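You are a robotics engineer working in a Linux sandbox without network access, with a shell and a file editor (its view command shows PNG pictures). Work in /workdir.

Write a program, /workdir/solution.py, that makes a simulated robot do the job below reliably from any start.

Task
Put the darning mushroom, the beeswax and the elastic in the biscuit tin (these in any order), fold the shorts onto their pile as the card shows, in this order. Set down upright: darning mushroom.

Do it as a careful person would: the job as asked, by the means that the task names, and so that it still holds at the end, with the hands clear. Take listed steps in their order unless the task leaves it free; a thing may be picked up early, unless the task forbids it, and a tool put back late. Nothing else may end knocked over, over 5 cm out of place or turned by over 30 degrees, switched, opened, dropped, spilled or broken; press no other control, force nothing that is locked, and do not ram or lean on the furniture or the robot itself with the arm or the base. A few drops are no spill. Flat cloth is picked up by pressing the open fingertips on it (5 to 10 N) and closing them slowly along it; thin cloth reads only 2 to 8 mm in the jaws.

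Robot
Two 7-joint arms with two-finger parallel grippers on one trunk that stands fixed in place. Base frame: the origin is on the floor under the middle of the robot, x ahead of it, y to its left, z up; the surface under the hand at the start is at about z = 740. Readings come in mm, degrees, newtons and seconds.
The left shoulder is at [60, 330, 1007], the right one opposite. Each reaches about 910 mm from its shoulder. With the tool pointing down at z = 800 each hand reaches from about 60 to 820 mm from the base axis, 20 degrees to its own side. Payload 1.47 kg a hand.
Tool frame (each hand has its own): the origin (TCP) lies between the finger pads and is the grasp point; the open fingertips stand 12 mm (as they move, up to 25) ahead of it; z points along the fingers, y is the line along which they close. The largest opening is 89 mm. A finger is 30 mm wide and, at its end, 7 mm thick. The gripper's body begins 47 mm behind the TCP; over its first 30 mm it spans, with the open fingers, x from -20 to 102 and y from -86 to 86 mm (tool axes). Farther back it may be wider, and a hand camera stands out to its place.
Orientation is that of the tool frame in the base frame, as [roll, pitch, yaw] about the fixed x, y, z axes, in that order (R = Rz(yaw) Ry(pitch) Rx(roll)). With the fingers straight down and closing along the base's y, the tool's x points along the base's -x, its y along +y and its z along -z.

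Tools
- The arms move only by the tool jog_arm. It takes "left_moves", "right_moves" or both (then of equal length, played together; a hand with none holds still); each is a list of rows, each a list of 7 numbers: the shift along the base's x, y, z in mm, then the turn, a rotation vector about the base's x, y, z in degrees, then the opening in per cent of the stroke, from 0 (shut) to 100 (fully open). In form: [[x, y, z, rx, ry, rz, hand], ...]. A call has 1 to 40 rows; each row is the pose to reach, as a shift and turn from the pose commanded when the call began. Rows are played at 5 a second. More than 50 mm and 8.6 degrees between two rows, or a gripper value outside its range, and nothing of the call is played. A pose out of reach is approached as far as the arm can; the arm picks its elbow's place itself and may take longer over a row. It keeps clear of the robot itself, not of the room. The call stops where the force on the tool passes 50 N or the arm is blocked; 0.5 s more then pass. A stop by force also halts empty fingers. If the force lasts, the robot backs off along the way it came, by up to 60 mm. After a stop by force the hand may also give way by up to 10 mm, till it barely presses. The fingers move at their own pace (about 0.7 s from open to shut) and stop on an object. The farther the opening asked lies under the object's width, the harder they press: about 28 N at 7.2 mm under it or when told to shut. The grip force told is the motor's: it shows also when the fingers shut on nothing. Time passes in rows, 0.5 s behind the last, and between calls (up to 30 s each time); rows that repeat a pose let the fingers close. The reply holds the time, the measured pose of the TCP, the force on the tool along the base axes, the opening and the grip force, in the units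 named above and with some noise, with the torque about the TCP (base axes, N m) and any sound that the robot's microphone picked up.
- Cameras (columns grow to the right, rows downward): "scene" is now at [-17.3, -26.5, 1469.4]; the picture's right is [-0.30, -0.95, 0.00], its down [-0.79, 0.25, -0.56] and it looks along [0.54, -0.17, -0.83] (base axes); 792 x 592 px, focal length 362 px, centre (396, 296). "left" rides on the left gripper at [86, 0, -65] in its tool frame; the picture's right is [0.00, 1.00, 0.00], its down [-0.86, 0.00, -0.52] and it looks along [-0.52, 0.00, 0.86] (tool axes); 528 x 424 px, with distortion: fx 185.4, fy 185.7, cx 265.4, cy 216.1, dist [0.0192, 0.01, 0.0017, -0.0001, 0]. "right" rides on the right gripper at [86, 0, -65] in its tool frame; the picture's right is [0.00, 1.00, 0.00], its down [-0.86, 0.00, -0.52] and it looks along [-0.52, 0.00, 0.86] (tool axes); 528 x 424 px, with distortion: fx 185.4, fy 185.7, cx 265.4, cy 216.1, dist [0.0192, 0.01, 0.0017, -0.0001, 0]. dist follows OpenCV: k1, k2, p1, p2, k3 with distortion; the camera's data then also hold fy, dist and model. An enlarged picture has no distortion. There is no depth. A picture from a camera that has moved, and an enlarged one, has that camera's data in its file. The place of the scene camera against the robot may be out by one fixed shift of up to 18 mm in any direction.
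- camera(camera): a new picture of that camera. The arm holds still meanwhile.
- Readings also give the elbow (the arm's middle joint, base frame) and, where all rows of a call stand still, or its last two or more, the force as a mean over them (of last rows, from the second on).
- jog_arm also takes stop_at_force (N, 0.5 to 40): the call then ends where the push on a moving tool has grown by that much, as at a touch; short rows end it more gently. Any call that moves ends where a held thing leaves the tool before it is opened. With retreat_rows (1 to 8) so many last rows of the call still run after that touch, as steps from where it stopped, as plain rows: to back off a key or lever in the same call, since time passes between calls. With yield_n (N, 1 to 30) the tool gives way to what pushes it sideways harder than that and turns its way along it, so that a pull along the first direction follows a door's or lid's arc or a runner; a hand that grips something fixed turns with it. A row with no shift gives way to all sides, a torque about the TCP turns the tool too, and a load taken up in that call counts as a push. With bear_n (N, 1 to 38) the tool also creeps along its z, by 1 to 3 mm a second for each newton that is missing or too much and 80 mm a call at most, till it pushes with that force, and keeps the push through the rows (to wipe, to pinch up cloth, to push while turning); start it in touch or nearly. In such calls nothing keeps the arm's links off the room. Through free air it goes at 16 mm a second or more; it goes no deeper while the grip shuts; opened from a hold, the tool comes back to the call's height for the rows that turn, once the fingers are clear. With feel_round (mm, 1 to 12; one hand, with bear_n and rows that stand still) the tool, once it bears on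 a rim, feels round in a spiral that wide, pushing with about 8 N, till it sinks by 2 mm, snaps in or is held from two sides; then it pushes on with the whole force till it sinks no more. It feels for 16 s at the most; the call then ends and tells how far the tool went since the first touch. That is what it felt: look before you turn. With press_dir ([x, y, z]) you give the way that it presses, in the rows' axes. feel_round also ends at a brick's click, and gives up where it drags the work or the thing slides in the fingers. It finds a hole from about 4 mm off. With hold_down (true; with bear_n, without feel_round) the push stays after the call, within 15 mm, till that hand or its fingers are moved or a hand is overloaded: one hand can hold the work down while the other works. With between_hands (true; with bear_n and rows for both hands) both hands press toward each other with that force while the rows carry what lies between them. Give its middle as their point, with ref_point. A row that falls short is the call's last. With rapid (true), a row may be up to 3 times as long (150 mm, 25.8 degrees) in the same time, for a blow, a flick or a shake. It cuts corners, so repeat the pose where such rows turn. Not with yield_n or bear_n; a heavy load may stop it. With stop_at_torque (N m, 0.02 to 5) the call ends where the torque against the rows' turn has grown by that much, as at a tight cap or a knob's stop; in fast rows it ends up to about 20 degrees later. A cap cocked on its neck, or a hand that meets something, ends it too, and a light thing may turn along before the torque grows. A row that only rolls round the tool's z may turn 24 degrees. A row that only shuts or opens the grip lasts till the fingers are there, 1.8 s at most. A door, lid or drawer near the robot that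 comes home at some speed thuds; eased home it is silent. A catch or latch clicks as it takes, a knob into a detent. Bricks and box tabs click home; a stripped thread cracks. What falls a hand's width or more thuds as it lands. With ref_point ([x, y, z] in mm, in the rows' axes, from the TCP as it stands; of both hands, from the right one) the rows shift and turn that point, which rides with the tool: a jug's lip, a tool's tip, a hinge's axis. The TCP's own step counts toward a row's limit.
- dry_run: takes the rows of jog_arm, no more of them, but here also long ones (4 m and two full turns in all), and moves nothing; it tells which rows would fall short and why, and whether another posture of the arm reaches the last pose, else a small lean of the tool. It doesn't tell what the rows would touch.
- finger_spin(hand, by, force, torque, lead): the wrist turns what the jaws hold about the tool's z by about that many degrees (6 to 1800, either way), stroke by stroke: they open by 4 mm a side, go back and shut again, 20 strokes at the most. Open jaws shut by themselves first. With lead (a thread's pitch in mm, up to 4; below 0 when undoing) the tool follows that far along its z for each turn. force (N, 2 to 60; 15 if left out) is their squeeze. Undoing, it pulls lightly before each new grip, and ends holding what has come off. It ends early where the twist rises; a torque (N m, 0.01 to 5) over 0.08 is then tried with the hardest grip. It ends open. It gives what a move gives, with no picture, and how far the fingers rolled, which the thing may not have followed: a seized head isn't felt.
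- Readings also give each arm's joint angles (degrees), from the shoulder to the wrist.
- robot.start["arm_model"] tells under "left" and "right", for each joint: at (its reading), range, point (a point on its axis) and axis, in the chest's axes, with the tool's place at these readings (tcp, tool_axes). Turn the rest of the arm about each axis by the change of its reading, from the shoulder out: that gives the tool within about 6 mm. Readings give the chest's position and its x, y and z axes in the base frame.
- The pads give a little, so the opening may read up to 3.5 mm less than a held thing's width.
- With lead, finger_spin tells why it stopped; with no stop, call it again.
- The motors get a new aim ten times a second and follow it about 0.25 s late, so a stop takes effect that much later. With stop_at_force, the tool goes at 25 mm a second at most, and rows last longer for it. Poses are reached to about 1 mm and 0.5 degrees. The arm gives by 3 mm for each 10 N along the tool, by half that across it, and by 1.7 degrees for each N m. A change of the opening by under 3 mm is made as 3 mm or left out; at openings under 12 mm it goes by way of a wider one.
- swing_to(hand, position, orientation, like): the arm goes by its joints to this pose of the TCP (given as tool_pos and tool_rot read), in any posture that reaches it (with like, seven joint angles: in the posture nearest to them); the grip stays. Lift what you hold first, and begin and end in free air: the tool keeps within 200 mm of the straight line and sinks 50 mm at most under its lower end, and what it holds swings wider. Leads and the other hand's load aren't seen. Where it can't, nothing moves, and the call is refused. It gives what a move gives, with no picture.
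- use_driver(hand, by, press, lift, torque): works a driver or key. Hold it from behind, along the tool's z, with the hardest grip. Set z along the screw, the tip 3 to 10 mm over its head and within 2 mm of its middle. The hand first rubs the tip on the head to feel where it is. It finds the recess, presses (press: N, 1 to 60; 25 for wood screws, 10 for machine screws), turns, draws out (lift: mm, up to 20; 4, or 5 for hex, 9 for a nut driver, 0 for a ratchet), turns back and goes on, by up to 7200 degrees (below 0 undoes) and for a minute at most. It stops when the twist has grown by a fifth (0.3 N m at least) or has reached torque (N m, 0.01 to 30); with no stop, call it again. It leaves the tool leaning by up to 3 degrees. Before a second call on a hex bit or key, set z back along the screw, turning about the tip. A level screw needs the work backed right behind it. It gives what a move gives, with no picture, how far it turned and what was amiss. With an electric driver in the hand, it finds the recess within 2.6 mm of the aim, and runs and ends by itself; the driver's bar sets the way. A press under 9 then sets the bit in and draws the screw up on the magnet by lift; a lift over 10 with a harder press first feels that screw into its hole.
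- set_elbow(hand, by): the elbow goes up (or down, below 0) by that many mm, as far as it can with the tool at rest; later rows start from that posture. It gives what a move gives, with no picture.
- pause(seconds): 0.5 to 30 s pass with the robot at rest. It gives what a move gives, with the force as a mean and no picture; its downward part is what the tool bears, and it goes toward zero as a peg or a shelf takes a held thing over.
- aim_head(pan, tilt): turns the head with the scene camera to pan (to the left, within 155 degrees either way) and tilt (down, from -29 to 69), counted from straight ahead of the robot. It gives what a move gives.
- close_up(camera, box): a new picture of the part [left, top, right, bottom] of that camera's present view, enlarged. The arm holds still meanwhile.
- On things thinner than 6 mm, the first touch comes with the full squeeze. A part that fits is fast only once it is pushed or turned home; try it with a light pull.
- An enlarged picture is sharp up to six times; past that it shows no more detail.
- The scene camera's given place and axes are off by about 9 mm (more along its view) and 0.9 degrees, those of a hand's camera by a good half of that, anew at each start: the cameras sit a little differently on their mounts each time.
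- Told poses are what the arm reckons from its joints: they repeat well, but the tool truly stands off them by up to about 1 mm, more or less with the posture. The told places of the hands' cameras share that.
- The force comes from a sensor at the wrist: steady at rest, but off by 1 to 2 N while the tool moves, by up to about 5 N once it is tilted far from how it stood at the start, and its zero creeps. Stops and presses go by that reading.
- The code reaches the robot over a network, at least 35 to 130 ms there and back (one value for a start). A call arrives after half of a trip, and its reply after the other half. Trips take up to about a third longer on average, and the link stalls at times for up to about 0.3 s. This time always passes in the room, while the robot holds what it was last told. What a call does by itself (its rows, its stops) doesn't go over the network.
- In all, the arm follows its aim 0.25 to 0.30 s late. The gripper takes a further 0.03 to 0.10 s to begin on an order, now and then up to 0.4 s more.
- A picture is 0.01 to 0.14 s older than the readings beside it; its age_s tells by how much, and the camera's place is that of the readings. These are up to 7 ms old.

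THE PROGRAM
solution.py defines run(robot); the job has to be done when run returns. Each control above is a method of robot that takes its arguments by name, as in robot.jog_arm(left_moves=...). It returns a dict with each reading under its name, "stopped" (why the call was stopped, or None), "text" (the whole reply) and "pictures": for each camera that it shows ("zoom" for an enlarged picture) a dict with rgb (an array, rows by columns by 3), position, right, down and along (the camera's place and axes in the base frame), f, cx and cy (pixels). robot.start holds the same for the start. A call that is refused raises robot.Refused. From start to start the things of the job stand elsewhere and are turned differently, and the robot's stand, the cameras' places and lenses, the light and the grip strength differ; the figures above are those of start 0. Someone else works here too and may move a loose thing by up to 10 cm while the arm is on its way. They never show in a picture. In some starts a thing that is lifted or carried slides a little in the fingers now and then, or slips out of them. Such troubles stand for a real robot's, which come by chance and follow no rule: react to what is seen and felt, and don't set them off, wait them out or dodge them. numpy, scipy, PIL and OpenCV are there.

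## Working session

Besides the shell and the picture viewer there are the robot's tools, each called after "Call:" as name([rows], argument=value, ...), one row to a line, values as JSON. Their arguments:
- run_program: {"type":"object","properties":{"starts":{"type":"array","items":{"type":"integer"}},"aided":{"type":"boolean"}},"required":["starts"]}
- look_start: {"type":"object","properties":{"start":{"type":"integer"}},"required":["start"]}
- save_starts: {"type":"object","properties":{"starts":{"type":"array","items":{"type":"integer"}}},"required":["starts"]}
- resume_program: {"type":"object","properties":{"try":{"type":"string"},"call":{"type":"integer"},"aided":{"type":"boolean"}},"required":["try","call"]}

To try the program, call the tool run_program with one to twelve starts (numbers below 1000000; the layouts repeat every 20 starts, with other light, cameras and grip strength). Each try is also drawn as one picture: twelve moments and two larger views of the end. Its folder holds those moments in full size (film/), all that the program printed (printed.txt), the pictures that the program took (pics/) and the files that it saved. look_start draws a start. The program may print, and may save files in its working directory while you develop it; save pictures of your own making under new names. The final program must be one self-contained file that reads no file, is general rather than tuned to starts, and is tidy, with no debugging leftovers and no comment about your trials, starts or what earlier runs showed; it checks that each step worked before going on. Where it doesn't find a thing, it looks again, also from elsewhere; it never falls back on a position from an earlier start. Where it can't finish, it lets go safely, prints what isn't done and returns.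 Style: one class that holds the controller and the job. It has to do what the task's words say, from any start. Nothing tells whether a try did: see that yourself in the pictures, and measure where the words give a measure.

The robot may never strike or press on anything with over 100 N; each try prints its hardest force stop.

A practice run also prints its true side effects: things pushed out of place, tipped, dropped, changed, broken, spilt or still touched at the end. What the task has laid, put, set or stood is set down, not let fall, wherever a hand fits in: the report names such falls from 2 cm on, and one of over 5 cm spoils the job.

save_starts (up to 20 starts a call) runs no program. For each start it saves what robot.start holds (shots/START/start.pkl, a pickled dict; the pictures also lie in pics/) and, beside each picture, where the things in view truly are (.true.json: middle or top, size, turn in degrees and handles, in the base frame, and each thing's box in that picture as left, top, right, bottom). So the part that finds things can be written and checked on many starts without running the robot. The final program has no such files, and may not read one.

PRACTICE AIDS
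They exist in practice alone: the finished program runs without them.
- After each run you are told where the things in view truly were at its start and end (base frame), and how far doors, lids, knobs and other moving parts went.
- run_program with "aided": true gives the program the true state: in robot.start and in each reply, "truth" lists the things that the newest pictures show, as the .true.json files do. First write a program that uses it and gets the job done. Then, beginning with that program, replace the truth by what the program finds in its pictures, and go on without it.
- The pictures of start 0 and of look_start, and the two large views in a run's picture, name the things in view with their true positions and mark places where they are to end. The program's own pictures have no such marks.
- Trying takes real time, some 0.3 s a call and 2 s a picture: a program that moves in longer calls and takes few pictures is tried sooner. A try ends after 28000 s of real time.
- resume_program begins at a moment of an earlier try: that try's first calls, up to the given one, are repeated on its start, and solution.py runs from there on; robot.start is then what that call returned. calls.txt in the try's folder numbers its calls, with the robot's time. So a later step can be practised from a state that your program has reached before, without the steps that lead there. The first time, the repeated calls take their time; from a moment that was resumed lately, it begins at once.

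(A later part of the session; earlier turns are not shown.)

```bash
cd /workdir && cat src/00_head.py src/10_motion.py
```

```text
"""Put the mending things in the biscuit tin, then fold the shorts onto their pile."""
import cv2
import numpy as np
from scipy.ndimage import map_coordinates
from scipy.optimize import least_squares, minimize
from scipy.spatial.transform import Rotation


class Job:
    """Controller and job. Lengths are mm and angles degrees, in the base frame.

    A hand's pose is [x, y, z, yaw, lean_x, lean_y]: the tool points down, is turned by yaw,
    and its fingertips lean toward (lean_x, lean_y) by that vector's length.
    A frame on the table is [x, y, yaw]; on the shorts its origin is the middle of the hem
    line, u runs to the waistband and v to their left.
    """

    class Failed(Exception):
        """A step that could not be done."""

    SIDE = {"left": 1, "right": -1}
    SHOULDER = {"left": np.array([60.0, 330.0, 1007.0]), "right": np.array([60.0, -330.0, 1007.0])}
    REST = {"left": (310, 470, 1010, 60, 0, 0), "right": (310, -600, 1010, -75, 0, 0)}
    DOWN = np.diag([-1.0, 1.0, -1.0])
    STROKE = 88.8
    TIP = 23.0                      # nearly shut fingertips ahead of the TCP
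    TABLE = 740.0
    PILE_TOP = 768.0
    MAP_ORIGIN = np.array([150.0, -1100.0])     # top views: one pixel a mm, columns along x
    MAP_SIZE = (900, 1750)

    def __init__(self, robot):
        self.robot = robot
        self.state = robot.start
        self.grip = {hand: 100.0 for hand in self.SIDE}
        self.head_view = robot.start["pictures"]["scene"]
        self.lens = dict(robot.start["pictures"])
        self.mount = {}
        for hand in self.SIDE:
            picture, axes = self.lens[hand], self.tool_axes(hand)
            self.mount[hand] = (axes.T @ (picture["position"] - self.tcp(hand)),
                                axes.T @ self.picture_axes(picture))
        self.camera_error = {camera: np.zeros(6) for camera in self.lens}
        self.undone = []

    # ------------------------------------------------------------------ geometry

    @staticmethod
    def heading(angle):
        return np.array([np.cos(np.radians(angle)), np.sin(np.radians(angle))])

    @staticmethod
    def bearing(vector):
        return np.degrees(np.arctan2(vector[1], vector[0]))

    @classmethod
    def to_base(cls, frame, points):
        axes = np.array([cls.heading(frame[2]), cls.heading(frame[2] + 90)])
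        return np.asarray(frame[:2], float) + np.asarray(points, float) @ axes

    @classmethod
    def to_frame(cls, frame, points):
        axes = np.array([cls.heading(frame[2]), cls.heading(frame[2] + 90)])
        return (np.asarray(points, float) - np.asarray(frame[:2], float)) @ axes.T

    @classmethod
    def axes_of(cls, pose):
        lean = Rotation.from_rotvec([pose[5], -pose[4], 0], degrees=True)
        return (lean * Rotation.from_euler("z", pose[3], degrees=True)).as_matrix() @ cls.DOWN

    @classmethod
    def tip_pose(cls, xy, z, yaw, lean=(0, 0)):
        """The pose that puts the fingertips, rather than the TCP, at the given place."""
        pose = np.array([*xy, z, yaw, *lean], float)
        pose[:3] -= cls.TIP * cls.axes_of(pose)[:, 2]
        return pose

    @staticmethod
    def at_height(pose, z):
        return np.array([pose[0], pose[1], z, *pose[3:]], float)

    def azimuth(self, hand, point):
        return self.bearing(np.asarray(point[:2], float) - self.SHOULDER[hand][:2])

    def wrist_yaw(self, hand, point, yaw, period=180):
        """The equivalent of yaw that keeps the last joint clear of its end at that point."""
        side, azimuth = self.SIDE[hand], self.azimuth(hand, point)
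        return azimuth + side * (20 + (side * (yaw - azimuth) - 20) % period)

    def reach_left(self, hand, pose):
        """How much farther the arm could stretch at this pose."""
        along = self.axes_of(pose)[:, 2]
        to_flange = np.asarray(pose[:3], float) - 247 * along - self.SHOULDER[hand]
        axial = to_flange @ along
        return 649 - np.hypot(axial, np.linalg.norm(to_flange - axial * along) - 76)

    def lean_to_reach(self, hand, pose, direction=None, spare=25):
        """The least lean toward direction (else away from the shoulder) that reaches the pose."""
        toward = self.heading(self.azimuth(hand, pose) if direction is None else direction)
        for angle in range(0, 46, 3):
            if self.reach_left(hand, [*pose[:4], *(angle * toward)]) >= spare:
                break
        return angle * toward

    # ------------------------------------------------------------------ motion

    def tcp(self, hand):
        return np.array(self.state[hand + "_tool_pos"], float)

    def tool_axes(self, hand):
        return Rotation.from_euler("xyz", self.state[hand + "_tool_rot"], degrees=True).as_matrix()

    def opening(self, hand):
        return self.state[hand + "_opening"]

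    def pose(self, hand):
        place, axes = self.tcp(hand), self.tool_axes(hand)
        along = axes[:, 2]
        lean = np.degrees(np.arccos(min(1.0, -along[2]))) * self.heading(self.bearing(along))
        yaw = self.bearing((self.axes_of([0, 0, 0, 0, *lean]) @ self.DOWN).T @ -axes[:, 0])
        near = self.azimuth(hand, place) + self.SIDE[hand] * (self.state[hand + "_joint angles"][6] + 180)
        return np.array([*place, near + (yaw - near + 180) % 360 - 180, *lean])

    def arrived(self, hand, pose):
        turn = Rotation.from_matrix(self.axes_of(pose) @ self.tool_axes(hand).T).magnitude()
        return np.linalg.norm(self.tcp(hand) - pose[:3]) < 14 and np.degrees(turn) < 5

    def rows(self, hand, poses, grips):
        place, axes = self.tcp(hand), self.tool_axes(hand)
        return [[*(pose[:3] - place).tolist(),
                 *Rotation.from_matrix(self.axes_of(pose) @ axes.T).as_rotvec(degrees=True).tolist(),
                 float(grip)] for pose, grip in zip(poses, grips)]

    def move(self, ways, step=40, **options):
        """Lead the hands together through {hand: poses}. Tells whether all of them arrived."""
        ways = {hand: np.vstack([self.pose(hand), way]) for hand, way in ways.items()}
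        legs = np.max([np.maximum(np.linalg.norm(np.diff(way[:, :3], axis=0), axis=1) / step,
                                  np.linalg.norm(np.diff(way[:, 3:], axis=0), axis=1) / 7.5)
                       for way in ways.values()], axis=0)
        knots = np.concatenate([[0], np.cumsum(np.maximum(1, np.ceil(legs)))])
        ticks = np.arange(1, knots[-1] + 1)
        paths = {hand: np.column_stack([np.interp(ticks, knots, column) for column in way.T])
                 for hand, way in ways.items()}
        first = 0
        while first < len(ticks):
            turns = np.max([np.linalg.norm(path[first:first + 40, 3:] - path[first, 3:], axis=1)
                            for path in paths.values()], axis=0)
            last = first + int(np.argmax(np.append(turns > 150, True)))
            self.state = self.robot.jog_arm(
                **{hand + "_moves": self.rows(hand, path[first:last], [self.grip[hand]] * 40)
                   for hand, path in paths.items()}, **options)
            if (self.state["stopped"] or "out of reach" in self.state["text"]
                    or not all(self.arrived(hand, path[last - 1]) for hand, path in paths.items())):
                return False
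            first = last
        return True

    def go(self, hand, *poses, step=40):
        """Move one hand through free air. A stop that isn't by force is only a pause."""
        if self.move({hand: poses}, step):
            return
        blocked = np.linalg.norm(self.state[hand + "_contact_force"]) > 15
        if blocked or not (self.state["stopped"] and self.move({hand: poses[-1:]}, step)):
            raise self.Failed(f"the {hand} hand did not get to {np.round(poses[-1][:3])}")

    def swing(self, hand, pose, elbow_out=False):
        """Go to a pose high over the table, with the elbow up (or out) and the wrist unwound."""
        side, azimuth = self.SIDE[hand], self.azimuth(hand, pose)
        posture = [-side * azimuth, 10, 0, 110, 0, 60, side * (pose[3] - azimuth) - 180]
        if elbow_out:
            posture[:3] = posture[0] - 85, 40, 85 * side
        orientation = Rotation.from_matrix(self.axes_of(pose)).as_euler("xyz", degrees=True)
        try:
            self.state = self.robot.swing_to(hand=hand, position=[float(c) for c in pose[:3]],
                                             orientation=orientation.tolist(),
                                             like=[float(a) for a in posture])
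        except self.robot.Refused:
            self.go(hand, np.array(pose, float))

    def rise(self, hand, z):
        pose = self.pose(hand)
        if pose[2] < z - 5:
            self.move({hand: [self.at_height(pose, z)]})
        if self.state["stopped"] and self.tcp(hand)[2] < z - 5:
            self.move({hand: [self.at_height(pose, z)]})

    def rest(self, hand):
        if not self.arrived(hand, np.array(self.REST[hand], float)):
            self.rise(hand, self.TABLE + 200)
            self.swing(hand, self.REST[hand])

    def set_fingers(self, widths, rows=1, **options):
        """Open or shut the hands {hand: width} where they stand, evenly over so many rows."""
        moves = {}
        for hand, width in widths.items():
            target = float(np.clip(100 * width / self.STROKE, 0, 100))
            grips = np.linspace(self.grip[hand], target, rows + 1)[1:].tolist() + [target]
            moves[hand + "_moves"] = [[0.0] * 6 + [grip] for grip in grips]
            self.grip[hand] = target
        self.state = self.robot.jog_arm(**moves, **options)

    def touch_down(self, hand, z, force=3):
        """Lower the hand toward the height z until it touches. Tells whether it did."""
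        self.move({hand: [self.at_height(self.pose(hand), z)]}, step=5, stop_at_force=force)
        return bool(self.state["stopped"])
```

```bash
cd /workdir && cat src/20_vision.py src/25_calib.py src/30_survey.py
```

```text
    # ------------------------------------------------------------------ cameras

    @staticmethod
    def picture_axes(picture):
        return np.column_stack([picture["right"], picture["down"], picture["along"]])

    def projection(self, view, error=None):
        """The 3 x 4 matrix of an undistorted view, corrected by its camera's mounting error."""
        error = self.camera_error[view["camera"]] if error is None else error
        axes = self.picture_axes(view)
        place = view["position"] + axes @ error[:3]
        axes = axes @ Rotation.from_rotvec(error[3:], degrees=True).as_matrix()
        lens = np.array([[view["f"], 0, view["cx"] - 0.5], [0, view["f"], view["cy"] - 0.5], [0, 0, 1]])
        return lens @ np.column_stack([axes.T, -axes.T @ place])

    def project(self, view, points, error=None):
        matrix = self.projection(view, error)
        image = np.asarray(points, float) @ matrix[:, :3].T + matrix[:, 3]
        return image[..., :2] / np.maximum(image[..., 2:], 1e-3)

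    def look(self, camera, xy, radius):
        """An enlarged view of the table round xy."""
        lens = dict(self.lens[camera], camera=camera)
        if camera in self.mount:
            axes = self.tool_axes(camera)
            lens["position"] = self.tcp(camera) + axes @ self.mount[camera][0]
            lens["right"], lens["down"], lens["along"] = (axes @ self.mount[camera][1]).T
        rim = [[*(xy + radius * self.heading(angle)), z]
               for angle in range(0, 360, 20) for z in (self.TABLE, self.TABLE + 40)]
        pixels, size = self.project(lens, rim), np.array(lens["rgb"].shape[1::-1])
        low = np.clip(pixels.min(axis=0), 0, size - 40)
        high = np.clip(pixels.max(axis=0), low + 40, size)
        reply = self.robot.close_up(camera=camera, box=[int(edge) for edge in (*low, *high)])
        view = dict(reply["pictures"]["zoom"], camera=camera)
        self.balance(view, xy, radius)
        return view

    def look_from_above(self, hand, xy, radius, height, turn=35):
        """Bring the hand's camera over xy, as near as the arm allows, and look.

        The hand is turned inward by turn from the direction in which the arm points.
        """
        yaw = self.azimuth(hand, xy) + self.SIDE[hand] * turn
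        camera = np.append(xy - 0.1 * height * self.heading(yaw), self.TABLE + height)
        for lean in range(-16, 17, 4):
            pose = np.array([0, 0, 0, yaw, *(lean * self.heading(yaw))])
            pose[:3] = camera - self.axes_of(pose) @ self.mount[hand][0]
            if self.reach_left(hand, pose) >= 25:
                break
            camera[:2] -= 22 * self.heading(self.azimuth(hand, xy))
        while self.reach_left(hand, pose) < 25:
            pose[:2] -= 10 * self.heading(self.azimuth(hand, pose))
        self.rise(hand, min(pose[2], self.TABLE + 170))
        self.swing(hand, pose)
        return self.look(hand, xy, radius)

    def top_view(self, view, z, image=None):
        """The view as seen from straight above, true to scale at the height z."""
        matrix = self.projection(view)
        plane = np.column_stack([matrix[:, 0], matrix[:, 1], matrix @ [*self.MAP_ORIGIN, z, 1]])
        top = cv2.warpPerspective(view["colour"] if image is None else image, plane, self.MAP_SIZE,
                                  flags=cv2.INTER_LINEAR | cv2.WARP_INVERSE_MAP)
        depth = np.add.outer(plane[2, 1] * np.arange(self.MAP_SIZE[1]), plane[2, 0] * np.arange(self.MAP_SIZE[0]))
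        top[depth + plane[2, 2] < 1] = 0
        return top

    def disc(self, xy, radius):
        mask = np.zeros(self.MAP_SIZE[::-1], np.uint8)
        cv2.circle(mask, [int(c) for c in xy - self.MAP_ORIGIN], int(radius), 1, -1)
        return mask > 0

    def balance(self, view, xy, radius):
        """Give the view its colours relative to the table top's, which becomes (1, 1, 1)."""
        rgb = cv2.GaussianBlur(np.asarray(view["rgb"], np.float32), (0, 0), 0.7)
        samples = self.top_view(view, self.TABLE, rgb)[self.disc(xy, radius)][::7]
        samples = samples[samples[:, 1] > 0]
        if len(samples) < 100:
            samples = rgb.reshape(-1, 3)
        bright = samples[samples[:, 1] >= 0.7 * np.percentile(samples[:, 1], 90)]
        view["colour"] = rgb / np.maximum(np.median(bright, axis=0), 1)

    @staticmethod
    def redness(colour):
        """1 on the red cloth, 0 on the table."""
        red, green, blue = np.moveaxis(colour, -1, 0)
        level = np.clip(((red - green) / (red + green + 0.05) - 0.1) / 0.2, 0, 1)
        return level * (blue > 0.95 * green)

    def blobs(self, mask, least):
        """Outlines (base xy) of a top view mask's patches of at least that area, largest first."""
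        mask = cv2.morphologyEx(mask.astype(np.uint8), cv2.MORPH_OPEN, np.ones((3, 3), np.uint8))
        contours = cv2.findContours(mask, cv2.RETR_EXTERNAL, cv2.CHAIN_APPROX_NONE)[0]
        contours = sorted((c for c in contours if cv2.contourArea(c) >= least), key=cv2.contourArea, reverse=True)
        return [(c[:, 0] + self.MAP_ORIGIN).astype(np.float32) for c in contours]

    @staticmethod
    def centroid(outline):
        moments = cv2.moments(np.asarray(outline, np.float32))
        return np.array([moments["m10"], moments["m01"]]) / moments["m00"]

    def fit_cameras(self, views, marks):
        """Find each camera's mounting error from the cloth corners that the views share.

        The marks are corners in the top view of the first view.
        """
        z, half, search = self.TABLE + 4, 22, 45
        tops = [self.top_view(view, z, self.redness(view["colour"]) + 1) for view in views]
        sightings = []
        for index, mark in enumerate(marks):
            column, row = (mark - self.MAP_ORIGIN).astype(int)
            patch = cv2.getRectSubPix(tops[0], (2 * half + 1,) * 2, (float(column), float(row)))
            for view, top in zip(views, tops):
                window = cv2.getRectSubPix(top, (2 * (half + search) + 1,) * 2, (float(column), float(row)))
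                misfit, _, place, _ = cv2.minMaxLoc(cv2.matchTemplate(window, patch, cv2.TM_SQDIFF))
                if misfit < 0.025 * patch.size:
                    sightings.append((index, view, self.project(view, [*(mark + place - search), z])))
        cameras = list(self.camera_error)
        spread = np.array([[14] * 3 + [0.8] * 3 if camera == "scene" else [4] * 3 + [0.45] * 3
                           for camera in cameras])

        def misfits(unknown):
            errors, points = unknown[:18].reshape(3, 6), unknown[18:].reshape(-1, 3)
            terms = [(errors / spread).ravel(), (points[:, 2] - z) / 1.5, (points[:, :2] - marks).ravel() / 100]
            for index, view, pixel in sightings:
                seen = self.project(view, points[index], errors[cameras.index(view["camera"])])
                distance = (points[index] - view["position"]) @ view["along"]
                terms.append((seen - pixel) * distance / view["f"] / 0.8)
            return np.concatenate(terms)

        start = np.concatenate([np.zeros(18), np.column_stack([marks, np.full(len(marks), z)]).ravel()])
        solution = least_squares(misfits, start, loss="soft_l1", f_scale=2.0, max_nfev=40).x
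        for camera, error in zip(cameras, solution[:18].reshape(3, 6)):
            if sum(view["camera"] == camera for _, view, _ in sightings) >= 4:
                self.camera_error[camera] = error
        return sightings, misfits(solution)

    def garment_frame(self, outline):
        """The frame of spread-out shorts, and their outline in it."""
        corners = cv2.boxPoints(cv2.minAreaRect(outline))
        sides = sorted(zip(corners, np.roll(corners, -1, axis=0)), key=lambda s: -np.linalg.norm(s[1] - s[0]))

        def gap(side):
            return -sum(cv2.pointPolygonTest(outline, corner.tolist(), True) for corner in side)

        first, second = min(sides[:2], key=gap)
        middle = (first + second) / 2
        frame = np.array([*middle, self.bearing(corners.mean(axis=0) - middle)])
        for _ in range(2):
            shape = self.to_frame(frame, outline)
            hem = shape[(shape[:, 0] < 12) & (abs(shape[:, 1]) > 60) & (abs(shape[:, 1]) < 0.85 * shape[:, 1].max())]
            slope, offset = np.polyfit(hem[:, 1], hem[:, 0], 1)
            sideways = self.centroid(shape)[1]
            frame = np.array([*self.to_base(frame, [offset, sideways]), frame[2] - np.degrees(np.arctan(slope))])
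        return frame, self.to_frame(frame, outline)

    def leg_marks(self, outline):
        """The hems' corners, the crotch and the outer bends of the legs."""
        frame, shape = self.garment_frame(outline)
        marks = []
        for side in (1, -1):
            u, v = shape[:, 0], side * shape[:, 1]
            marks += [np.argmax(v - u), np.argmin(np.where(v > 0, u + v, np.inf)),
                      np.argmax(np.where(u < 0.45 * u.max(), v + 0.4 * u, -np.inf))]
        marks.append(np.argmax(np.where((abs(v) < 30) & (u < 0.7 * u.max()), u, -np.inf)))
        return outline[marks].astype(float)

    def cloth_outlines(self, view, z):
        return self.blobs(self.redness(self.top_view(view, z)) > 0.5, 15000)

    def cloth_near(self, view, xy, z):
        """The outline of the red cloth at or nearest to xy."""
        outlines = self.cloth_outlines(view, z)
        if not outlines:
            raise self.Failed("no cloth in sight where it should be")
        return max(outlines, key=lambda outline: cv2.pointPolygonTest(outline, np.asarray(xy).tolist(), True))

    def calibrate(self):
        """Look at the spread shorts with all three cameras and bring these into agreement."""
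        for hand in self.SIDE:
            self.rest(hand)
        middle = self.centroid(self.cloth_outlines(self.look("scene", np.array([580.0, -200.0]), 650), self.TABLE)[0])
        views = [self.look("scene", middle, 340)]
        marks = self.leg_marks(self.cloth_near(views[0], middle, self.TABLE + 4))
        for hand in self.SIDE:
            for height, turn in ((380, 40), (290, 150)):
                views.append(self.look_from_above(hand, marks.mean(axis=0), 270, height, turn))
            self.rest(hand)
        self.fit_cameras(views, marks)
        return middle
```

```bash
cd /workdir && cat src/50_fold.py src/55_pile.py; echo ------; cat dev/old_55.py
```

```text
    # ------------------------------------------------------------------ the shorts

    def pinch(self, poses, width, force=7):
        """Press the open fingertips {hand: pose} on the cloth and close them slowly along it."""
        for hand in poses:
            self.grip[hand] = 100 * width / self.STROKE
        if not self.move({hand: [pose + [0, 0, 70, 0, 0, 0], pose + [0, 0, 22, 0, 0, 0]]
                          for hand, pose in poses.items()}):
            raise self.Failed("the hands did not get over the cloth")
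        for hand, pose in poses.items():
            if not self.touch_down(hand, pose[2] - 15):
                raise self.Failed("the fingertips felt nothing under them")
        self.set_fingers({hand: 0 for hand in poses}, rows=8, bear_n=force, press_dir=[0, 0, -1])
        self.set_fingers({hand: 0 for hand in poses})

    def fit_outline(self, field, points, normals, guess, shift=45, turn=10):
        """The frame near guess that lays an outline on the edge of the cloth, and how well."""
        def score(frame, image, gap):
            inside, outside = (self.to_base(frame, points + side * gap * normals) - self.MAP_ORIGIN for side in (-1, 1))
            return np.mean(np.maximum(0, map_coordinates(image, inside.T[::-1], order=1)
                                      - map_coordinates(image, outside.T[::-1], order=1)))

        coarse, fine = (cv2.GaussianBlur(field, (0, 0), sigma) for sigma in (3.5, 2))
        steps = np.arange(-shift, shift + 1, 5)
        best = max((guess + (dx, dy, angle) for dx in steps for dy in steps for angle in range(-turn, turn + 1, 2)),
                   key=lambda frame: score(frame, coarse, 6))
        fit = minimize(lambda frame: -score(frame, fine, 2.5), best, method="Nelder-Mead",
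                       options={"initial_simplex": best + np.vstack([np.zeros(3), np.diag([3, 3, 1])]), "xatol": 0.1})
        return fit.x, score(fit.x, field, 5)

    @staticmethod
    def edge_points(shape):
        """Points along an outline, with their outward normals."""
        tangents = np.roll(shape, -5, axis=0) - np.roll(shape, 5, axis=0)
        normals = tangents[:, ::-1] * [1, -1] / np.linalg.norm(tangents, axis=1, keepdims=True)
        normals *= np.sign(cv2.contourArea(shape.astype(np.float32), True))
        return shape[::6], normals[::6]

    def fold_leg_on_leg(self, frame, shape):
        """Lift the left edge by both corners, draw the shorts to where both arms reach, lay it over."""
        P = self.P
        length = shape[abs(shape[:, 1]) < 40, 0].max()
        holds = {"left": P['hu'], "right": length - P['wu']}
        edges = {hand: abs(shape[abs(shape[:, 0] - u) < 4, 1]).max() for hand, u in holds.items()}
        pinches = {}
        for hand, u in holds.items():
            xy = self.to_base(frame, [u, edges[hand] - P['in'][hand]])
            upright = self.tip_pose(xy, self.TABLE + 3, frame[2])
            pinches[hand] = self.tip_pose(xy, self.TABLE + 3, frame[2], self.lean_to_reach(hand, upright + [0, 0, 70, 0, 0, 0], frame[2], spare=45))

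        def held(hand, axis, v, height, angle):
            """The hand's pose with its fingertips at v and height, the left half turned by angle."""
            sideways = np.interp(angle, [0, 90, 130, 180], P['lean'][hand]) * self.heading(axis[2] + 90)
            for forward in range(0, 46, 3):
                pose = self.tip_pose(self.to_base(axis, [holds[hand], v]), self.TABLE + 4 + height, pinches[hand][3],
                                     sideways + forward * self.heading(axis[2]))
                if self.reach_left(hand, pose) >= 25:
                    break
            return pose

        def rising(hand, axis, angle):
            radius = edges[hand] - 14
            v, height = self.heading(angle) * (radius, radius + P['high'][hand])
            return held(hand, axis, v, height, angle)

        def falling(hand, axis, angle):
            hinge = P['hinge'][hand]
            v, height = self.heading(angle) * (edges[hand] - P['short'][hand] - hinge, edges[hand] - P['low'][hand])
            return held(hand, axis, v - hinge, max(height, P['end'][hand]), angle)

        for hand, pose in pinches.items():
            self.swing(hand, self.at_height(pose, self.TABLE + 170) - [40 * (hand == 'right'), 0, 0, 0, 0, 0], hand == 'left')
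        self.pinch(pinches, 45)
        self.say('pinched')
        waist = self.to_base(frame, [length, 0])
        waist += [np.clip(760 - waist[0], -85, -25), np.clip(-60 - waist[1], 30, 230)]
        goal = np.array([*(waist - length * self.heading(-14)), -14])
        frame = np.array([*self.to_base(frame, [0, 15]), frame[2]])
        stages = ((15, 0.15), (30, 0.4), (45, 0.7), (58, 0.95), (72, 1), (90, 1))
        if not self.move({hand: [rising(hand, frame + part * (goal - frame), angle) for angle, part in stages]
                          for hand in holds}, step=25):
            raise self.Failed("the left half could not be lifted")
        points, normals = self.edge_points(shape)
        lower = points[:, 1] < -25
        view = self.look("scene", self.to_base(goal, [length / 2, -110]), 280)
        frame, quality = self.fit_outline(self.redness(self.top_view(view, self.TABLE + 4)), points[lower], normals[lower], goal + [0, -25, 6], 55, 12)
        self.say(f'apex fit {frame.round(1)} {quality:.2f}')
        if not self.move({hand: [rising(hand, frame, 86)] + [falling(hand, frame, angle) for angle in range(90, 181, 15)]
                          for hand in holds}, step=20):
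            raise self.Failed("the left half could not be laid over")
        self.say('down')
        self.set_fingers({hand: 30 for hand in holds}, rows=3)
        wipe = np.array([*(P['wipe'] * self.heading(frame[2] - 90)), 0, 0, 0, 0])
        starts = {hand: self.pose(hand) + [0, 0, P['wz'][hand], 0, 0, 0] for hand in holds}
        self.move({hand: [start, start + wipe] for hand, start in starts.items()}, step=20)
        for hand in ('right', 'left'):
            self.rise(hand, self.TABLE + 110)
        self.go('left', self.pose('left') + [0, 150, 100, 0, 0, 0])
        self.rest("left")
        return frame, length

    def fold_hems_behind(self, frame, length, seam, packet):
        """Lift the halved shorts by both ends of the second fold and lay them down on their hems."""
        P = self.P
        holds = {"left": seam - P['bl'], "right": seam - P['br']}
        line = length - packet - P['da']

        def held(hand, u, height, spread=0, lean=0):
            side = self.SIDE[hand]
            xy = self.to_base(frame, [u, holds[hand] + side * spread])
            yaw = self.wrist_yaw(hand, xy, frame[2] - side * 90, 360)
            return self.tip_pose(xy, self.TABLE + height, yaw, P['l2'] * self.heading(frame[2] - side * 90) + lean * self.heading(frame[2]))

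        pinches = {hand: held(hand, line, 6) for hand in holds}
        for hand, pose in pinches.items():
            self.swing(hand, self.at_height(pose, self.TABLE + 140))
        self.pinch(pinches, P['w'], P['f'])
        self.say('pinch2')
        hang = packet + P['da'] - P['tuck']
        start = line + 130
        if not self.move({hand: [held(hand, line, 60, P['sp']), held(hand, start, hang + 30, P['sp'])] for hand in holds}, step=20):
            raise self.Failed("lift")
        self.say('hanging')
        if not self.move({hand: [held(hand, start - (hang + 20) * np.sin(np.radians(angle)), max(hang * np.cos(np.radians(angle)), P['e']), P['sp'], P['lean2'] * min(1, angle / 60))
                                 for angle in range(0, 91, 10)] + [held(hand, start - hang - P['taut'], P['e'], P['sp'], P['lean2'])] for hand in holds}, step=15):
            raise self.Failed("lay")
        self.set_fingers({hand: P['open'] for hand in holds}, rows=3)
        backs = {hand: self.pose(hand) + np.append(-45 * self.tool_axes(hand)[:, 2], [0, 0, 0]) for hand in holds}
        self.move({hand: [back, back + [0, 0, 70, 0, 0, 0]] for hand, back in backs.items()}, step=20)
        self.rest("left")
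        return np.array([*self.to_base(frame, [start - P['taut'], seam]), frame[2]])

    def pile_frame(self, outline):
        """The frame of folded shorts, at the waistband's corner on the long fold, and their outline in it."""
        corners = cv2.boxPoints(cv2.minAreaRect(outline))
        notch = min(corners, key=lambda corner: cv2.pointPolygonTest(outline, corner.tolist(), True))
        yaw = self.bearing(notch - corners.mean(axis=0)) + 45
        sides = [self.bearing(side) for side in corners - np.roll(corners, 1, axis=0)]
        frame = np.array([*corners.mean(axis=0), max(sides, key=lambda side: np.cos(np.radians(side - yaw)))])
        for _ in range(3):
            u, v = self.to_frame(frame, outline).T
            fold = (v > v.max() - 25) & (u > u.min() + 30) & (u < u.max() - 30)
            band = (u > u.max() - 25) & (v > v.max() - 115) & (v < v.max() - 30)
            slope, offset = np.polyfit(u[fold], v[fold], 1)
            top = np.median(u[band])
            frame = np.array([*self.to_base(frame, [top, offset + slope * top]), frame[2] + np.degrees(np.arctan(slope))])
        return frame, self.to_frame(frame, outline)

    @staticmethod
    def packet_length(shape):
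        near = shape[(shape[:, 0] < shape[:, 0].min() + 30) & (abs(shape[:, 1] + 100) < 70)]
        return -np.median(near[:, 0])

    def find_pile(self, shorts):
        """The pile's frame and outline. The spread shorts, with their middle at shorts, are passed over."""
        for offset in ((0, -400), (-120, -560), (150, -560), (150, -250)):
            view = self.look_from_above("right", shorts + offset, 300, 380, 90)
            found = [outline for outline in self.cloth_outlines(view, self.PILE_TOP)
                     if cv2.contourArea(outline) < 70000 and np.linalg.norm(self.centroid(outline) - shorts) > 250]
            if found:
                middle = self.centroid(found[0])
                view = self.look_from_above("right", middle, 210, 330, 90)
                return self.pile_frame(self.cloth_near(view, middle, self.PILE_TOP))
        raise self.Failed("the pile was not found")

    def fold_onto_pile(self, frame, length, seam, pile, pile_length):
        """Hang the halved shorts by the waistband, drape the legs on the pile and the rest back over them."""
        P = self.P
        yaw = self.wrist_yaw("right", self.to_base(pile, [0, -100]), pile[2] - 90) - pile[2]
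        pinch = self.tip_pose(self.to_base(frame, [length - P['a'], seam - P['b']]), self.TABLE + 8, frame[2] + yaw)
        self.swing("right", self.at_height(pinch, self.TABLE + 110))
        self.pinch({"right": pinch}, P['w'], P['f'])
        self.say('pinch2')

        def held(u, height):
            for lean in range(0, 60, 3):
                pose = self.tip_pose(self.to_base(pile, [u, -P['b'] + P['dv']]), self.PILE_TOP + height, pile[2] + yaw + P['turn'],
                                     lean * self.heading(pile[2]))
                if self.reach_left("right", pose) >= 20:
                    break
            return pose

        tuck = P['a'] + P['w'] / 2
        hang, upper = length - tuck, pile_length - tuck - P['r']
        hems = length - 2 * pile_length - P['loop']
        lifted = self.tip_pose(self.to_base(frame, [length / 2, seam - P['b']]), self.PILE_TOP + hang + 30, frame[2] + yaw)
        self.go("right", lifted, step=25)
        self.go("right", held(hems + 25, hang + 30), step=25)
        self.say('hanging')
        if P.get('pics'): self.look('scene', self.to_base(pile, [0, -100]), 420)
        self.go("right", held(hems - 10, hang - 10), held(-pile_length - P['lead'], upper + 20), step=15)
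        self.say('draped')
        if P.get('pics'): self.look('scene', self.to_base(pile, [0, -100]), 420)
        self.go("right", *[held(-tuck - upper * (1 - np.sin(np.radians(angle))), P['e'] + upper * np.cos(np.radians(angle)))
                           for angle in range(0, 91, 15)], step=15)
        self.say('laid')
        pose = self.pose("right")
        ahead = np.array([*self.heading(pile[2]), 0, 0, 0, 0])
        self.set_fingers({"right": P['open']}, rows=3)
        self.move({"right": [pose + P['wipe2'] * ahead]}, step=15)
        self.rise("right", self.PILE_TOP + 120)

------
    def pile_frame(self, outline):
        """The frame of folded shorts, at the waistband's corner on the long fold, and their outline in it."""
        corners = cv2.boxPoints(cv2.minAreaRect(outline))
        notch = min(corners, key=lambda corner: cv2.pointPolygonTest(outline, corner.tolist(), True))
        yaw = self.bearing(notch - corners.mean(axis=0)) + 45
        sides = [self.bearing(side) for side in corners - np.roll(corners, 1, axis=0)]
        frame = np.array([*corners.mean(axis=0), max(sides, key=lambda side: np.cos(np.radians(side - yaw)))])
        for _ in range(3):
            u, v = self.to_frame(frame, outline).T
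            fold = (v > v.max() - 25) & (u > u.min() + 30) & (u < u.max() - 30)
            band = (u > u.max() - 25) & (v > v.max() - 115) & (v < v.max() - 30)
            slope, offset = np.polyfit(u[fold], v[fold], 1)
            top = np.median(u[band])
            frame = np.array([*self.to_base(frame, [top, offset + slope * top]), frame[2] + np.degrees(np.arctan(slope))])
        return frame, self.to_frame(frame, outline)

    @staticmethod
    def packet_length(shape):
        near = shape[(shape[:, 0] < shape[:, 0].min() + 30) & (abs(shape[:, 1] + 100) < 70)]
        return -np.median(near[:, 0])

    def find_pile(self, shorts):
        """The pile's frame and outline. The spread shorts, with their middle at shorts, are passed over."""
        for offset in ((0, -400), (-120, -560), (150, -560), (150, -250)):
            view = self.look_from_above("right", shorts + offset, 300, 380, 90)
            found = [outline for outline in self.cloth_outlines(view, self.PILE_TOP)
                     if cv2.contourArea(outline) < 70000 and np.linalg.norm(self.centroid(outline) - shorts) > 250]
            if found:
                middle = self.centroid(found[0])
                view = self.look_from_above("right", middle, 210, 330, 90)
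                return self.pile_frame(self.cloth_near(view, middle, self.PILE_TOP))
        raise self.Failed("the pile was not found")

    def fold_onto_pile(self, frame, length, seam, pile, pile_length):
        """Lift the halved shorts by the line of the second fold and lay them down, hems first."""
        P = self.P
        yaw = self.wrist_yaw("right", self.to_base(pile, [0, -100]), pile[2] - 90) - pile[2]
        xy = self.to_base(frame, [length - P['a'], seam - P['b']])
        pinch = self.tip_pose(xy, self.TABLE + 8, frame[2] + yaw)
        self.swing("right", self.at_height(pinch, self.TABLE + 150))
        self.pinch({"right": pinch}, P['w'], P['f'])
        self.say('pinch2')

        def held(u, height, lean):
            for forward in range(int(lean), 50, 3):
                pose = self.tip_pose(self.to_base(pile, [u, -P['b'] + P['dv']]), self.PILE_TOP + height, pile[2] + yaw + P['turn'],
                                     forward * self.heading(pile[2]))
                if self.reach_left("right", pose) >= 20:
                    break
            return pose

        hang = P['a'] - P['tuck']
        lifted = self.at_height(pinch, self.PILE_TOP + hang + 70)
        self.go("right", lifted, step=20)
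        self.go("right", held(P['over'], hang + 45, 0), step=30)
        self.say('hang')
        end = P['d'] - pile_length
        span = min(P['over'] - end, hang + P['taut'])
        self.go("right", *[held(P['over'] - span * np.sin(np.radians(angle)), max(hang * np.cos(np.radians(angle)), P['e']),
                                P['lean2'] * min(1, angle / 60)) for angle in range(0, 91, 10)], held(end, P['e'], P['lean2']), step=15)
        self.say('laid')
        self.set_fingers({"right": P['open']}, rows=3)
        pose = self.pose("right")
        back = np.append(-45 * self.tool_axes("right")[:, 2], [0, 0, 0])
        self.go("right", pose + back, pose + back + [0, 0, 60, 0, 0, 0], step=20)
```

```bash
cd /workdir && cat dev/devjob.py dev/mk2.sh dev/r_f2.py; echo -----; cat dev/off.py dev/hs.py dev/vf.py dev/pick.py
```

```text
import pickle,time,os,traceback
class Spy:
    def __init__(s,r): s.r=r; s.start=r.start; s.Refused=r.Refused; s.truth=r.start.get('truth',[]); s.n=0; s.log=open('log.txt','w'); s.t0=time.time(); s.views=[]
    def __getattr__(s,name):
        def f(**kw):
            try: r=getattr(s.r,name)(**kw)
            except s.Refused as e: print('REFUSED',name,e); raise
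            s.n+=1
            if r.get('truth'): s.truth=r['truth']
            if name in('jog_arm','swing_to'):
                print(s.n,name,r['clock'],f'rt={time.time()-s.t0:.0f}',{k:v for k,v in kw.items() if 'moves' not in k and name=='jog_arm'},*[f"{h[0]} {r[h+'_tool_pos']} F{r[h+'_contact_force']} o{r[h+'_opening']} g{r[h+'_gripper_force']} {[int(j) for j in r[h+'_joint angles']]} e{[int(j) for j in r[h+'_elbow']]}" for h in('left','right') if h+'_moves' in kw or kw.get('hand')==h],(r['stopped'] or '')[:90],file=s.log,flush=True)
                for l in r['text'].split('\n'):
                    if 'joints allow' in l: continue
                    if ':' not in l[:45] or 'reach' in l or 'sound' in l or 'heard' in l or 'micro' in l: print('!!',s.n,l[:200])
            return r
        return f
class DevJob(Job):
    P=dict(hu=30,wu=22,short=dict(left=34,right=20),high=dict(left=8,right=-3),end=dict(left=12,right=14),hinge=dict(left=-5,right=0),low=dict(left=38,right=17),wipe=45,lean=dict(left=[0,-35,-35,-24],right=[0,0,12,20]))
    P.update(a=35,b=85,r=10,loop=15,lead=25,wipe2=35,w=58,taut=60,wz=dict(left=10,right=0),f=8,dv=0,turn=0,tuck=22,over=15,d=15,e=18,lean2=42,open=30)
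    P.update(bl=30,br=175,da=-10,l2=15,sp=2,taut=25,e=16)
    P['in']=dict(left=3,right=1)
    def __init__(s,robot): super().__init__(Spy(robot))
    def cloth(s):
        for t in s.robot.truth:
            if t['name']=='red shorts': return t
    QUIET=('pinched','apex','down','laid')
    def say(s,tag):
        t=s.cloth()
        if tag.startswith(s.QUIET): return print(s.robot.n,tag,s.opening('left'),s.opening('right'),t,file=s.robot.log)
        print(s.robot.n,tag,f"t={s.state['clock']} op={s.opening('left')},{s.opening('right')}",*([f"c={[int(x) for x in t['centre']]} top={t['top_z']:.0f}",str([[int(x) for x in c] for c in t['own_corners']]+[[int(x) for x in t['neck']]]).replace(' ','')] if t else []))
    def keep(s,name,**kw):
        for v in kw.values():
            if isinstance(v,dict): v.pop('colour',None)
        pickle.dump(dict(kw,err=s.camera_error,mount=s.mount,lens=s.lens,truth=s.robot.truth,n=s.robot.n),open(name+'.pkl','wb'))
    def load(s,f):
        k=pickle.load(open(f,'rb')); s.camera_error=k['err']; s.mount=k['mount']; s.lens=k['lens']
        for h in s.SIDE: s.grip[h]=0 if s.state[h+'_gripper_force']>5 or s.opening(h)<12 else min(100,s.opening(h)/.888)
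        return k
    def __new__(cls,robot):
        if set(robot.start['pictures'])!={'left','right','scene'}:
            import copy; b=pickle.load(open('/workdir/shots/0/start.pkl','rb'))['pictures']; robot.start['pictures']=b
def run(robot):
    j=DevJob(robot)
    try: main(j)
    except j.Failed as e: print('FAILED',e,j.robot.n)
def variant(j,V):
    k=0
    while True:
        try: os.mkdir(f'/workdir/dev/slots/{k}'); break
        except FileExistsError: k+=1
    j.P=dict(j.P,**V[k%len(V)]); print('VARIANT',V[k%len(V)]); return V[k%len(V)]
def final(j,pile_,ps,name,z=780,pile=None):
    real=pile_ if pile is None else pile; pile=pile_
    c=j.to_base(pile,[-105,-110]); v=j.look_from_above('right',c,210,370,90); t=j.cloth()
    s=j.to_frame(pile,j.cloth_near(v,c,z))
    print(j.robot.n,name,'ext',s.min(0).round(),s.max(0).round(),*(['top',t['top_z'],str([[*j.to_frame(pile,p[:2]).astype(int).tolist(),int(p[2])] for p in t['own_corners']+[t['neck']]]).replace(' ','')] if t else []))
    j.keep(name,view=v,c=c,pile=real,at=pile,ps=ps,lines=[j.to_base(pile,ps[::4])])
def side(j,pile,which=0):
    if which==0: p=np.array([*j.to_base(pile,[-120,110]),840,pile[2]-90,*(42*j.heading(pile[2]-90))])
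    else: p=np.array([*j.to_base(pile,[-270,-110]),850,pile[2]-60,*(42*j.heading(pile[2]-10))])
    j.rise('right',900); j.go('right',j.at_height(p,900),p)
    j.look('right',j.to_base(pile,[-105,-110]),125); j.rise('right',900)
def stereo(j,pile,name,ps=None):
    c=j.to_base(pile,[-105,-110]); V=[j.look_from_above('right',c,165,330,90)]; p=j.pose('right')
    a=p[3]
    for d in ((-30,65),(-30,-65)):
        q=p.copy(); q[:2]=j.to_base([*p[:2],a],d)
        while j.reach_left('right',q)<15: q[:2]-=10*j.heading(j.azimuth('right',q))
        j.go('right',q); V.append(j.look('right',c,165))
    t=j.cloth(); print(j.robot.n,name,*(['top',t['top_z'],str([[*j.to_frame(pile,p[:2]).astype(int).tolist(),int(p[2])] for p in t['own_corners']+[t['neck']]]).replace(' ','')] if t else []))
    for v in V: v.pop('colour')
    j.keep(name,views=V,c=c,pile=pile,ps=ps)
#!/bin/bash
cd /workdir; rm -rf dev/slots; mkdir -m 777 dev/slots; cat src/[0-9]*.py dev/devjob.py - > solution.py; python3 -m py_compile solution.py
def main(j):
    variant(j,[{},dict(w=50,sp=5),dict(e=26,taut=45)])
    m=j.calibrate()
    pile,ps=j.find_pile(m); pl=j.packet_length(ps); j.rest('right')
    frame,shape=j.garment_frame(j.cloth_near(j.look('scene',m,340),m,744))
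    frame,length=j.fold_leg_on_leg(frame,shape)
    c=j.to_base(frame,[length/2,-110])
    v=j.look_from_above('right',c,250,400,110); j.say('fold1')
    points,normals=j.edge_points(shape); lower=points[:,1]<-40
    frame,q=j.fit_outline(j.redness(j.top_view(v,746)),points[lower],normals[lower],frame,20,4)
    s=j.to_frame(frame,j.cloth_near(v,c,752)); seam=np.median(s[(abs(s[:,0]-.68*length)<.2*length)&(s[:,1]>-70),1])
    length=np.median(s[(s[:,0]>s[:,0].max()-25)&(abs(s[:,1]+65)<35),0])
    print(round(length),'frame',frame.round(1),round(q,2),'seam',seam.round(),'ext',s.min(0).round(),s.max(0).round())
    j.keep('f1',view=v,frame=frame,shape=shape,length=length,c=c,seam=seam,pile=pile,ps=ps)
    f=j.fold_hems_behind(frame,length,seam,pl)
    final(j,f,ps,'f2',752,pile=pile)
-----
import sys,pickle,glob,numpy as np,cv2,types
src=''.join(open(f).read() for f in sorted(glob.glob('/workdir/src/[0-9]*.py')))
exec(compile(src,'sol','exec'))
def job(n=0):
    r=types.SimpleNamespace(start=pickle.load(open(f'/workdir/shots/{n%20}/start.pkl','rb')),Refused=Exception)
    return Job(r)
def show(j,top,c,half=(200,200),s=1.5,pts=(),lines=()):
    x0,y0=(np.array(c)-half-j.MAP_ORIGIN).astype(int)
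    im=cv2.getRectSubPix(top.astype('f4'),(2*half[0]+1,2*half[1]+1),tuple(float(v) for v in np.round(np.array(c)-j.MAP_ORIGIN)))
    im=np.clip(im*200,0,255).astype('u1')
    if im.ndim==2: im=cv2.cvtColor(im,cv2.COLOR_GRAY2RGB)
    im=cv2.resize(im.transpose(1,0,2)[::-1,::-1,::-1].copy(),None,fx=s,fy=s,interpolation=cv2.INTER_CUBIC)
    def px(p): p=np.array(p,float); return (int((np.round(c[1])+half[1]-p[1]+.5)*s),int((np.round(c[0])+half[0]-p[0]+.5)*s))
    for p in pts: cv2.drawMarker(im,px(p),(0,255,0),cv2.MARKER_CROSS,9,1)
    for l in lines: cv2.polylines(im,[np.array([px(p) for p in l])],True,(255,255,0),1)
    return im
def grid(ims,n,f='/workdir/view/o.png'):
    ims=list(ims)
    while len(ims)%n: ims.append(ims[0]*0)
    cv2.imwrite(f,np.vstack([np.hstack(ims[i:i+n]) for i in range(0,len(ims),n)]))
np.set_printoptions(precision=1,suppress=True,linewidth=150)
def surveys(pat='017'):
    for f in sorted(glob.glob(f'/workdir/runs/{pat}_*/sv.pkl')):
        n=int(f.split('start')[1].split('/')[0]); j=job(n); V,T,err,m,T0=pickle.load(open(f,'rb')); j.camera_error=err
        yield n,j,V,T,m,T0
exec(open('/workdir/dev/off.py').read())
import os,time
def sweep(j,V,pile,zs=np.arange(736,830,2.),z0=785):
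    U,W=np.meshgrid(np.arange(35,-245,-.5),np.arange(30,-250,-.5),indexing='ij'); xy=j.to_base(pile,np.stack([U,W],-1)); S=[]
    G=[np.log(np.asarray(v['rgb'],'f4').sum(2)+10) for v in V]; G=[cv2.GaussianBlur(g,(0,0),.9)-cv2.GaussianBlur(g,(0,0),5) for g in G]
    G=[g/np.sqrt(cv2.GaussianBlur(g*g,(0,0),6)+1e-6) for g in G]
    for z in zs:
        I=[cv2.remap(g,j.project(v,np.dstack([xy,np.full(U.shape,z)])).astype('f4'),None,cv2.INTER_LINEAR) for g,v in zip(G,V)]
        S.append(cv2.GaussianBlur(I[0]*I[1]+I[0]*I[2]+I[1]*I[2],(0,0),7)/3)
    S=np.array(S); Z=zs[S.argmax(0)]
    rgb=cv2.remap(np.asarray(V[0]['rgb']),j.project(V[0],np.dstack([xy,cv2.medianBlur(Z.astype('f4'),5)*0+z0])).astype('f4'),None,cv2.INTER_LINEAR)
    return Z,S.max(0),rgb
if __name__=='__main__':
  top=[];bot=[]
  for r in sys.argv[1].split(','):
    if r=='-': r=os.path.basename(sorted(glob.glob('/workdir/runs/*'))[-1])[:3]
    for f in sorted(glob.glob(f'/workdir/runs/{r}_*/{sys.argv[2]}.pkl')):
        k=pickle.load(open(f,'rb')); j=job(); j.camera_error=k['err']; dz=31*(k["c"][1]>-400); Z,S,rgb=sweep(j,k["views"],k["pile"],z0=785-dz)
        im=cv2.applyColorMap(np.clip((Z-765+dz)*255/56,0,255).astype('u1'),cv2.COLORMAP_TURBO); im[S<.12]=0
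        g=rgb[...,0].astype('f4'); g=np.clip((g/np.median(g[200:400,100:350]))**2*140,0,255); red=rgb[...,0]>1.3*rgb[...,1]; g=np.where(red[...,None],g[...,None]*[.7,.7,1.1],60).clip(0,255).astype('u1')
        z=(Z+dz)[(S>.15)&(Z+dz>779)&(Z+dz<825)&cv2.erode((red*1).astype("u1"),np.ones((25,25))).astype(bool)]; tag=f.split('/')[-2][4:]+' '+f.split('/')[-1][:-4]
        if len(z): print(tag,'pct10,50,90,99',np.percentile(z,[10,50,90,99]),'q',np.median(S).round(2))
        for a,L in((g,top),(im,bot)):
            cv2.polylines(a,[np.array([(2*(30-v),2*(35-u)) for u,v in k['ps'][::4]]).astype('i4')],True,(255,255,255),1)
            T=[t for t in k['truth'] if t['name']=='red shorts']
            for p in (T[0]['own_corners']+[T[0]['neck']] if T else []):
                u,v=j.to_frame(k['pile'],p[:2]); cv2.drawMarker(a,(int(2*(30-v)),int(2*(35-u))),(0,255,0),cv2.MARKER_CROSS,13,2)
            a=cv2.resize(a,(290,290),interpolation=cv2.INTER_AREA); cv2.putText(a,tag,(5,14),0,.5,(0,255,255),1); L.append(a)
  grid(top+bot,len(top))
exec(open('/workdir/dev/off.py').read())
import os
# vf.py run_prefix name z half
ims=[]; z=float(sys.argv[3]); h=int(sys.argv[4])
hw=160
for r in sys.argv[1].split(','):
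  if r=='-': r=os.path.basename(sorted(glob.glob('/workdir/runs/*'))[-1])[:3]
  for f in sorted(glob.glob(f'/workdir/runs/{r}_*/{sys.argv[2]}.pkl')):
    k=pickle.load(open(f,'rb')); j=job(); j.camera_error=k['err']; v=k['view']; j.balance(v,k['c'],h)
    top=j.top_view(v,z); red=j.redness(top)>.5; top=top*(0.8/np.median(top[red][:,0])); top=np.where(red[...,None],top[...,:1]**2*1.5*np.array([1,.62,.62],'f4'),top*.6)
    T=[t for t in k['truth'] if t['name']=='red shorts']
    im=show(j,top,k['c'],(h,hw),182/hw,[c[:2] for c in T[0]['own_corners']]+[T[0]['neck'][:2]] if T else [],k.get('lines',[]))
    cv2.putText(im,f.split('/')[-2]+' '+f.split('/')[-1][:-4],(5,20),0,.6,(255,0,0),2); ims.append(im)
grid(ims,min(len(ims),4))
import sys,glob,cv2,numpy as np,os
# pick.py run cols scale idx...
a=sys.argv[1:]
run=sorted(glob.glob('/workdir/runs/*'))[-1] if a[0]=='-' else glob.glob(f'/workdir/runs/{a[0]}*')[0]
fs=[f for f in sorted(glob.glob(run+'/pics/*.png')) if not os.path.basename(f).startswith('000')]
cols=int(a[1]); sc=float(a[2]); W,H=int(792*sc),int(592*sc); ims=[]
print([os.path.basename(f)[:-4] for f in fs])
for i in a[3:]:
    f=fs[int(i)]; im=cv2.resize(cv2.imread(f),(W,H),interpolation=cv2.INTER_AREA); cv2.putText(im,os.path.basename(f)[:-4],(5,18),0,.55,(0,255,255),2); ims.append(im)
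while len(ims)%cols: ims.append(np.zeros_like(ims[0]))
cv2.imwrite('/workdir/view/m.png',np.vstack([np.hstack(ims[i:i+cols]) for i in range(0,len(ims),cols)]))
```

View /workdir/start0/pics/000_scene.png

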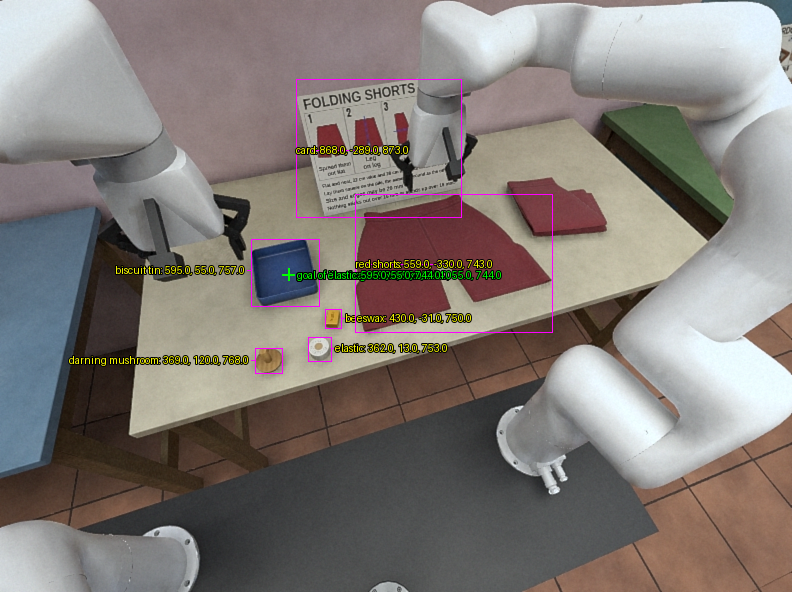

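```bash
cd /workdir && ls runs/020_start53 runs/020_start53/pics; tail -15 runs/020_start53/calls.txt; cat runs/020_start53/printed.txt | tail -20; ls view
```

```text
runs/020_start53:
calls.txt
f1.pkl
f2.pkl
film
film.png
log.txt
pics
printed.txt
solution.py

runs/020_start53/pics:
000_left.json
000_left.png
000_right.json
000_right.png
000_scene.json
000_scene.png
004_zoom.json
004_zoom.png
005_zoom.json
005_zoom.png
008_zoom.json
008_zoom.png
010_zoom.json
010_zoom.png
014_zoom.json
014_zoom.png
016_zoom.json
016_zoom.png
020_zoom.json
020_zoom.png
022_zoom.json
022_zoom.png
025_zoom.json
025_zoom.png
037_zoom.json
037_zoom.png
050_zoom.json
050_zoom.png
068_zoom.json
068_zoom.png
38 75.9 s swing_to
39 76.0 s close_up
40 77.6 s swing_to
41 79.0 s jog_arm
42 81.2 s jog_arm
43 84.4 s jog_arm
44 85.4 s jog_arm
45 88.7 s jog_arm
46 92.7 s jog_arm
47 100.1 s jog_arm
48 101.8 s jog_arm
49 104.4 s jog_arm
50 105.4 s jog_arm
51 108.1 s swing_to
52 108.2 s close_up
VARIANT {'over': 60, 'taut': 20}
!! 32 left hand out of reach, approached as far as the arm can: row 2 (row 2: joint 1 at its end (1 is at the shoulder); short by 12.0 mm and 0.0 degrees)
39 fold1 t=75.9 op=29.9,29.9 c=[535, -140, 746] top=769 [[353,-249,762],[344,-257,743],[712,-187,744],[710,-176,762],[720,-44,751]]
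362 frame [357.7 -20.7  -2.5] 0.88 seam -10.0 ext [   2. -241.] [368.  -7.]
44 pinch2 t=85.4 op=29.9,7.2 c=[538, -139, 747] top=778 [[374,-239,763],[362,-247,746],[699,-188,745],[696,-180,762],[710,-48,755]]
52 f2 ext [-221. -220.] [-2. -0.] top 814.0 [[-75,-160,772],[-34,-188,769],[-11,-143,775],[-13,-138,792],[-7,-2,783]]
all.png
m.png
o.png
s0.png
s1.png
s2.png
s3.png
s4.png
```

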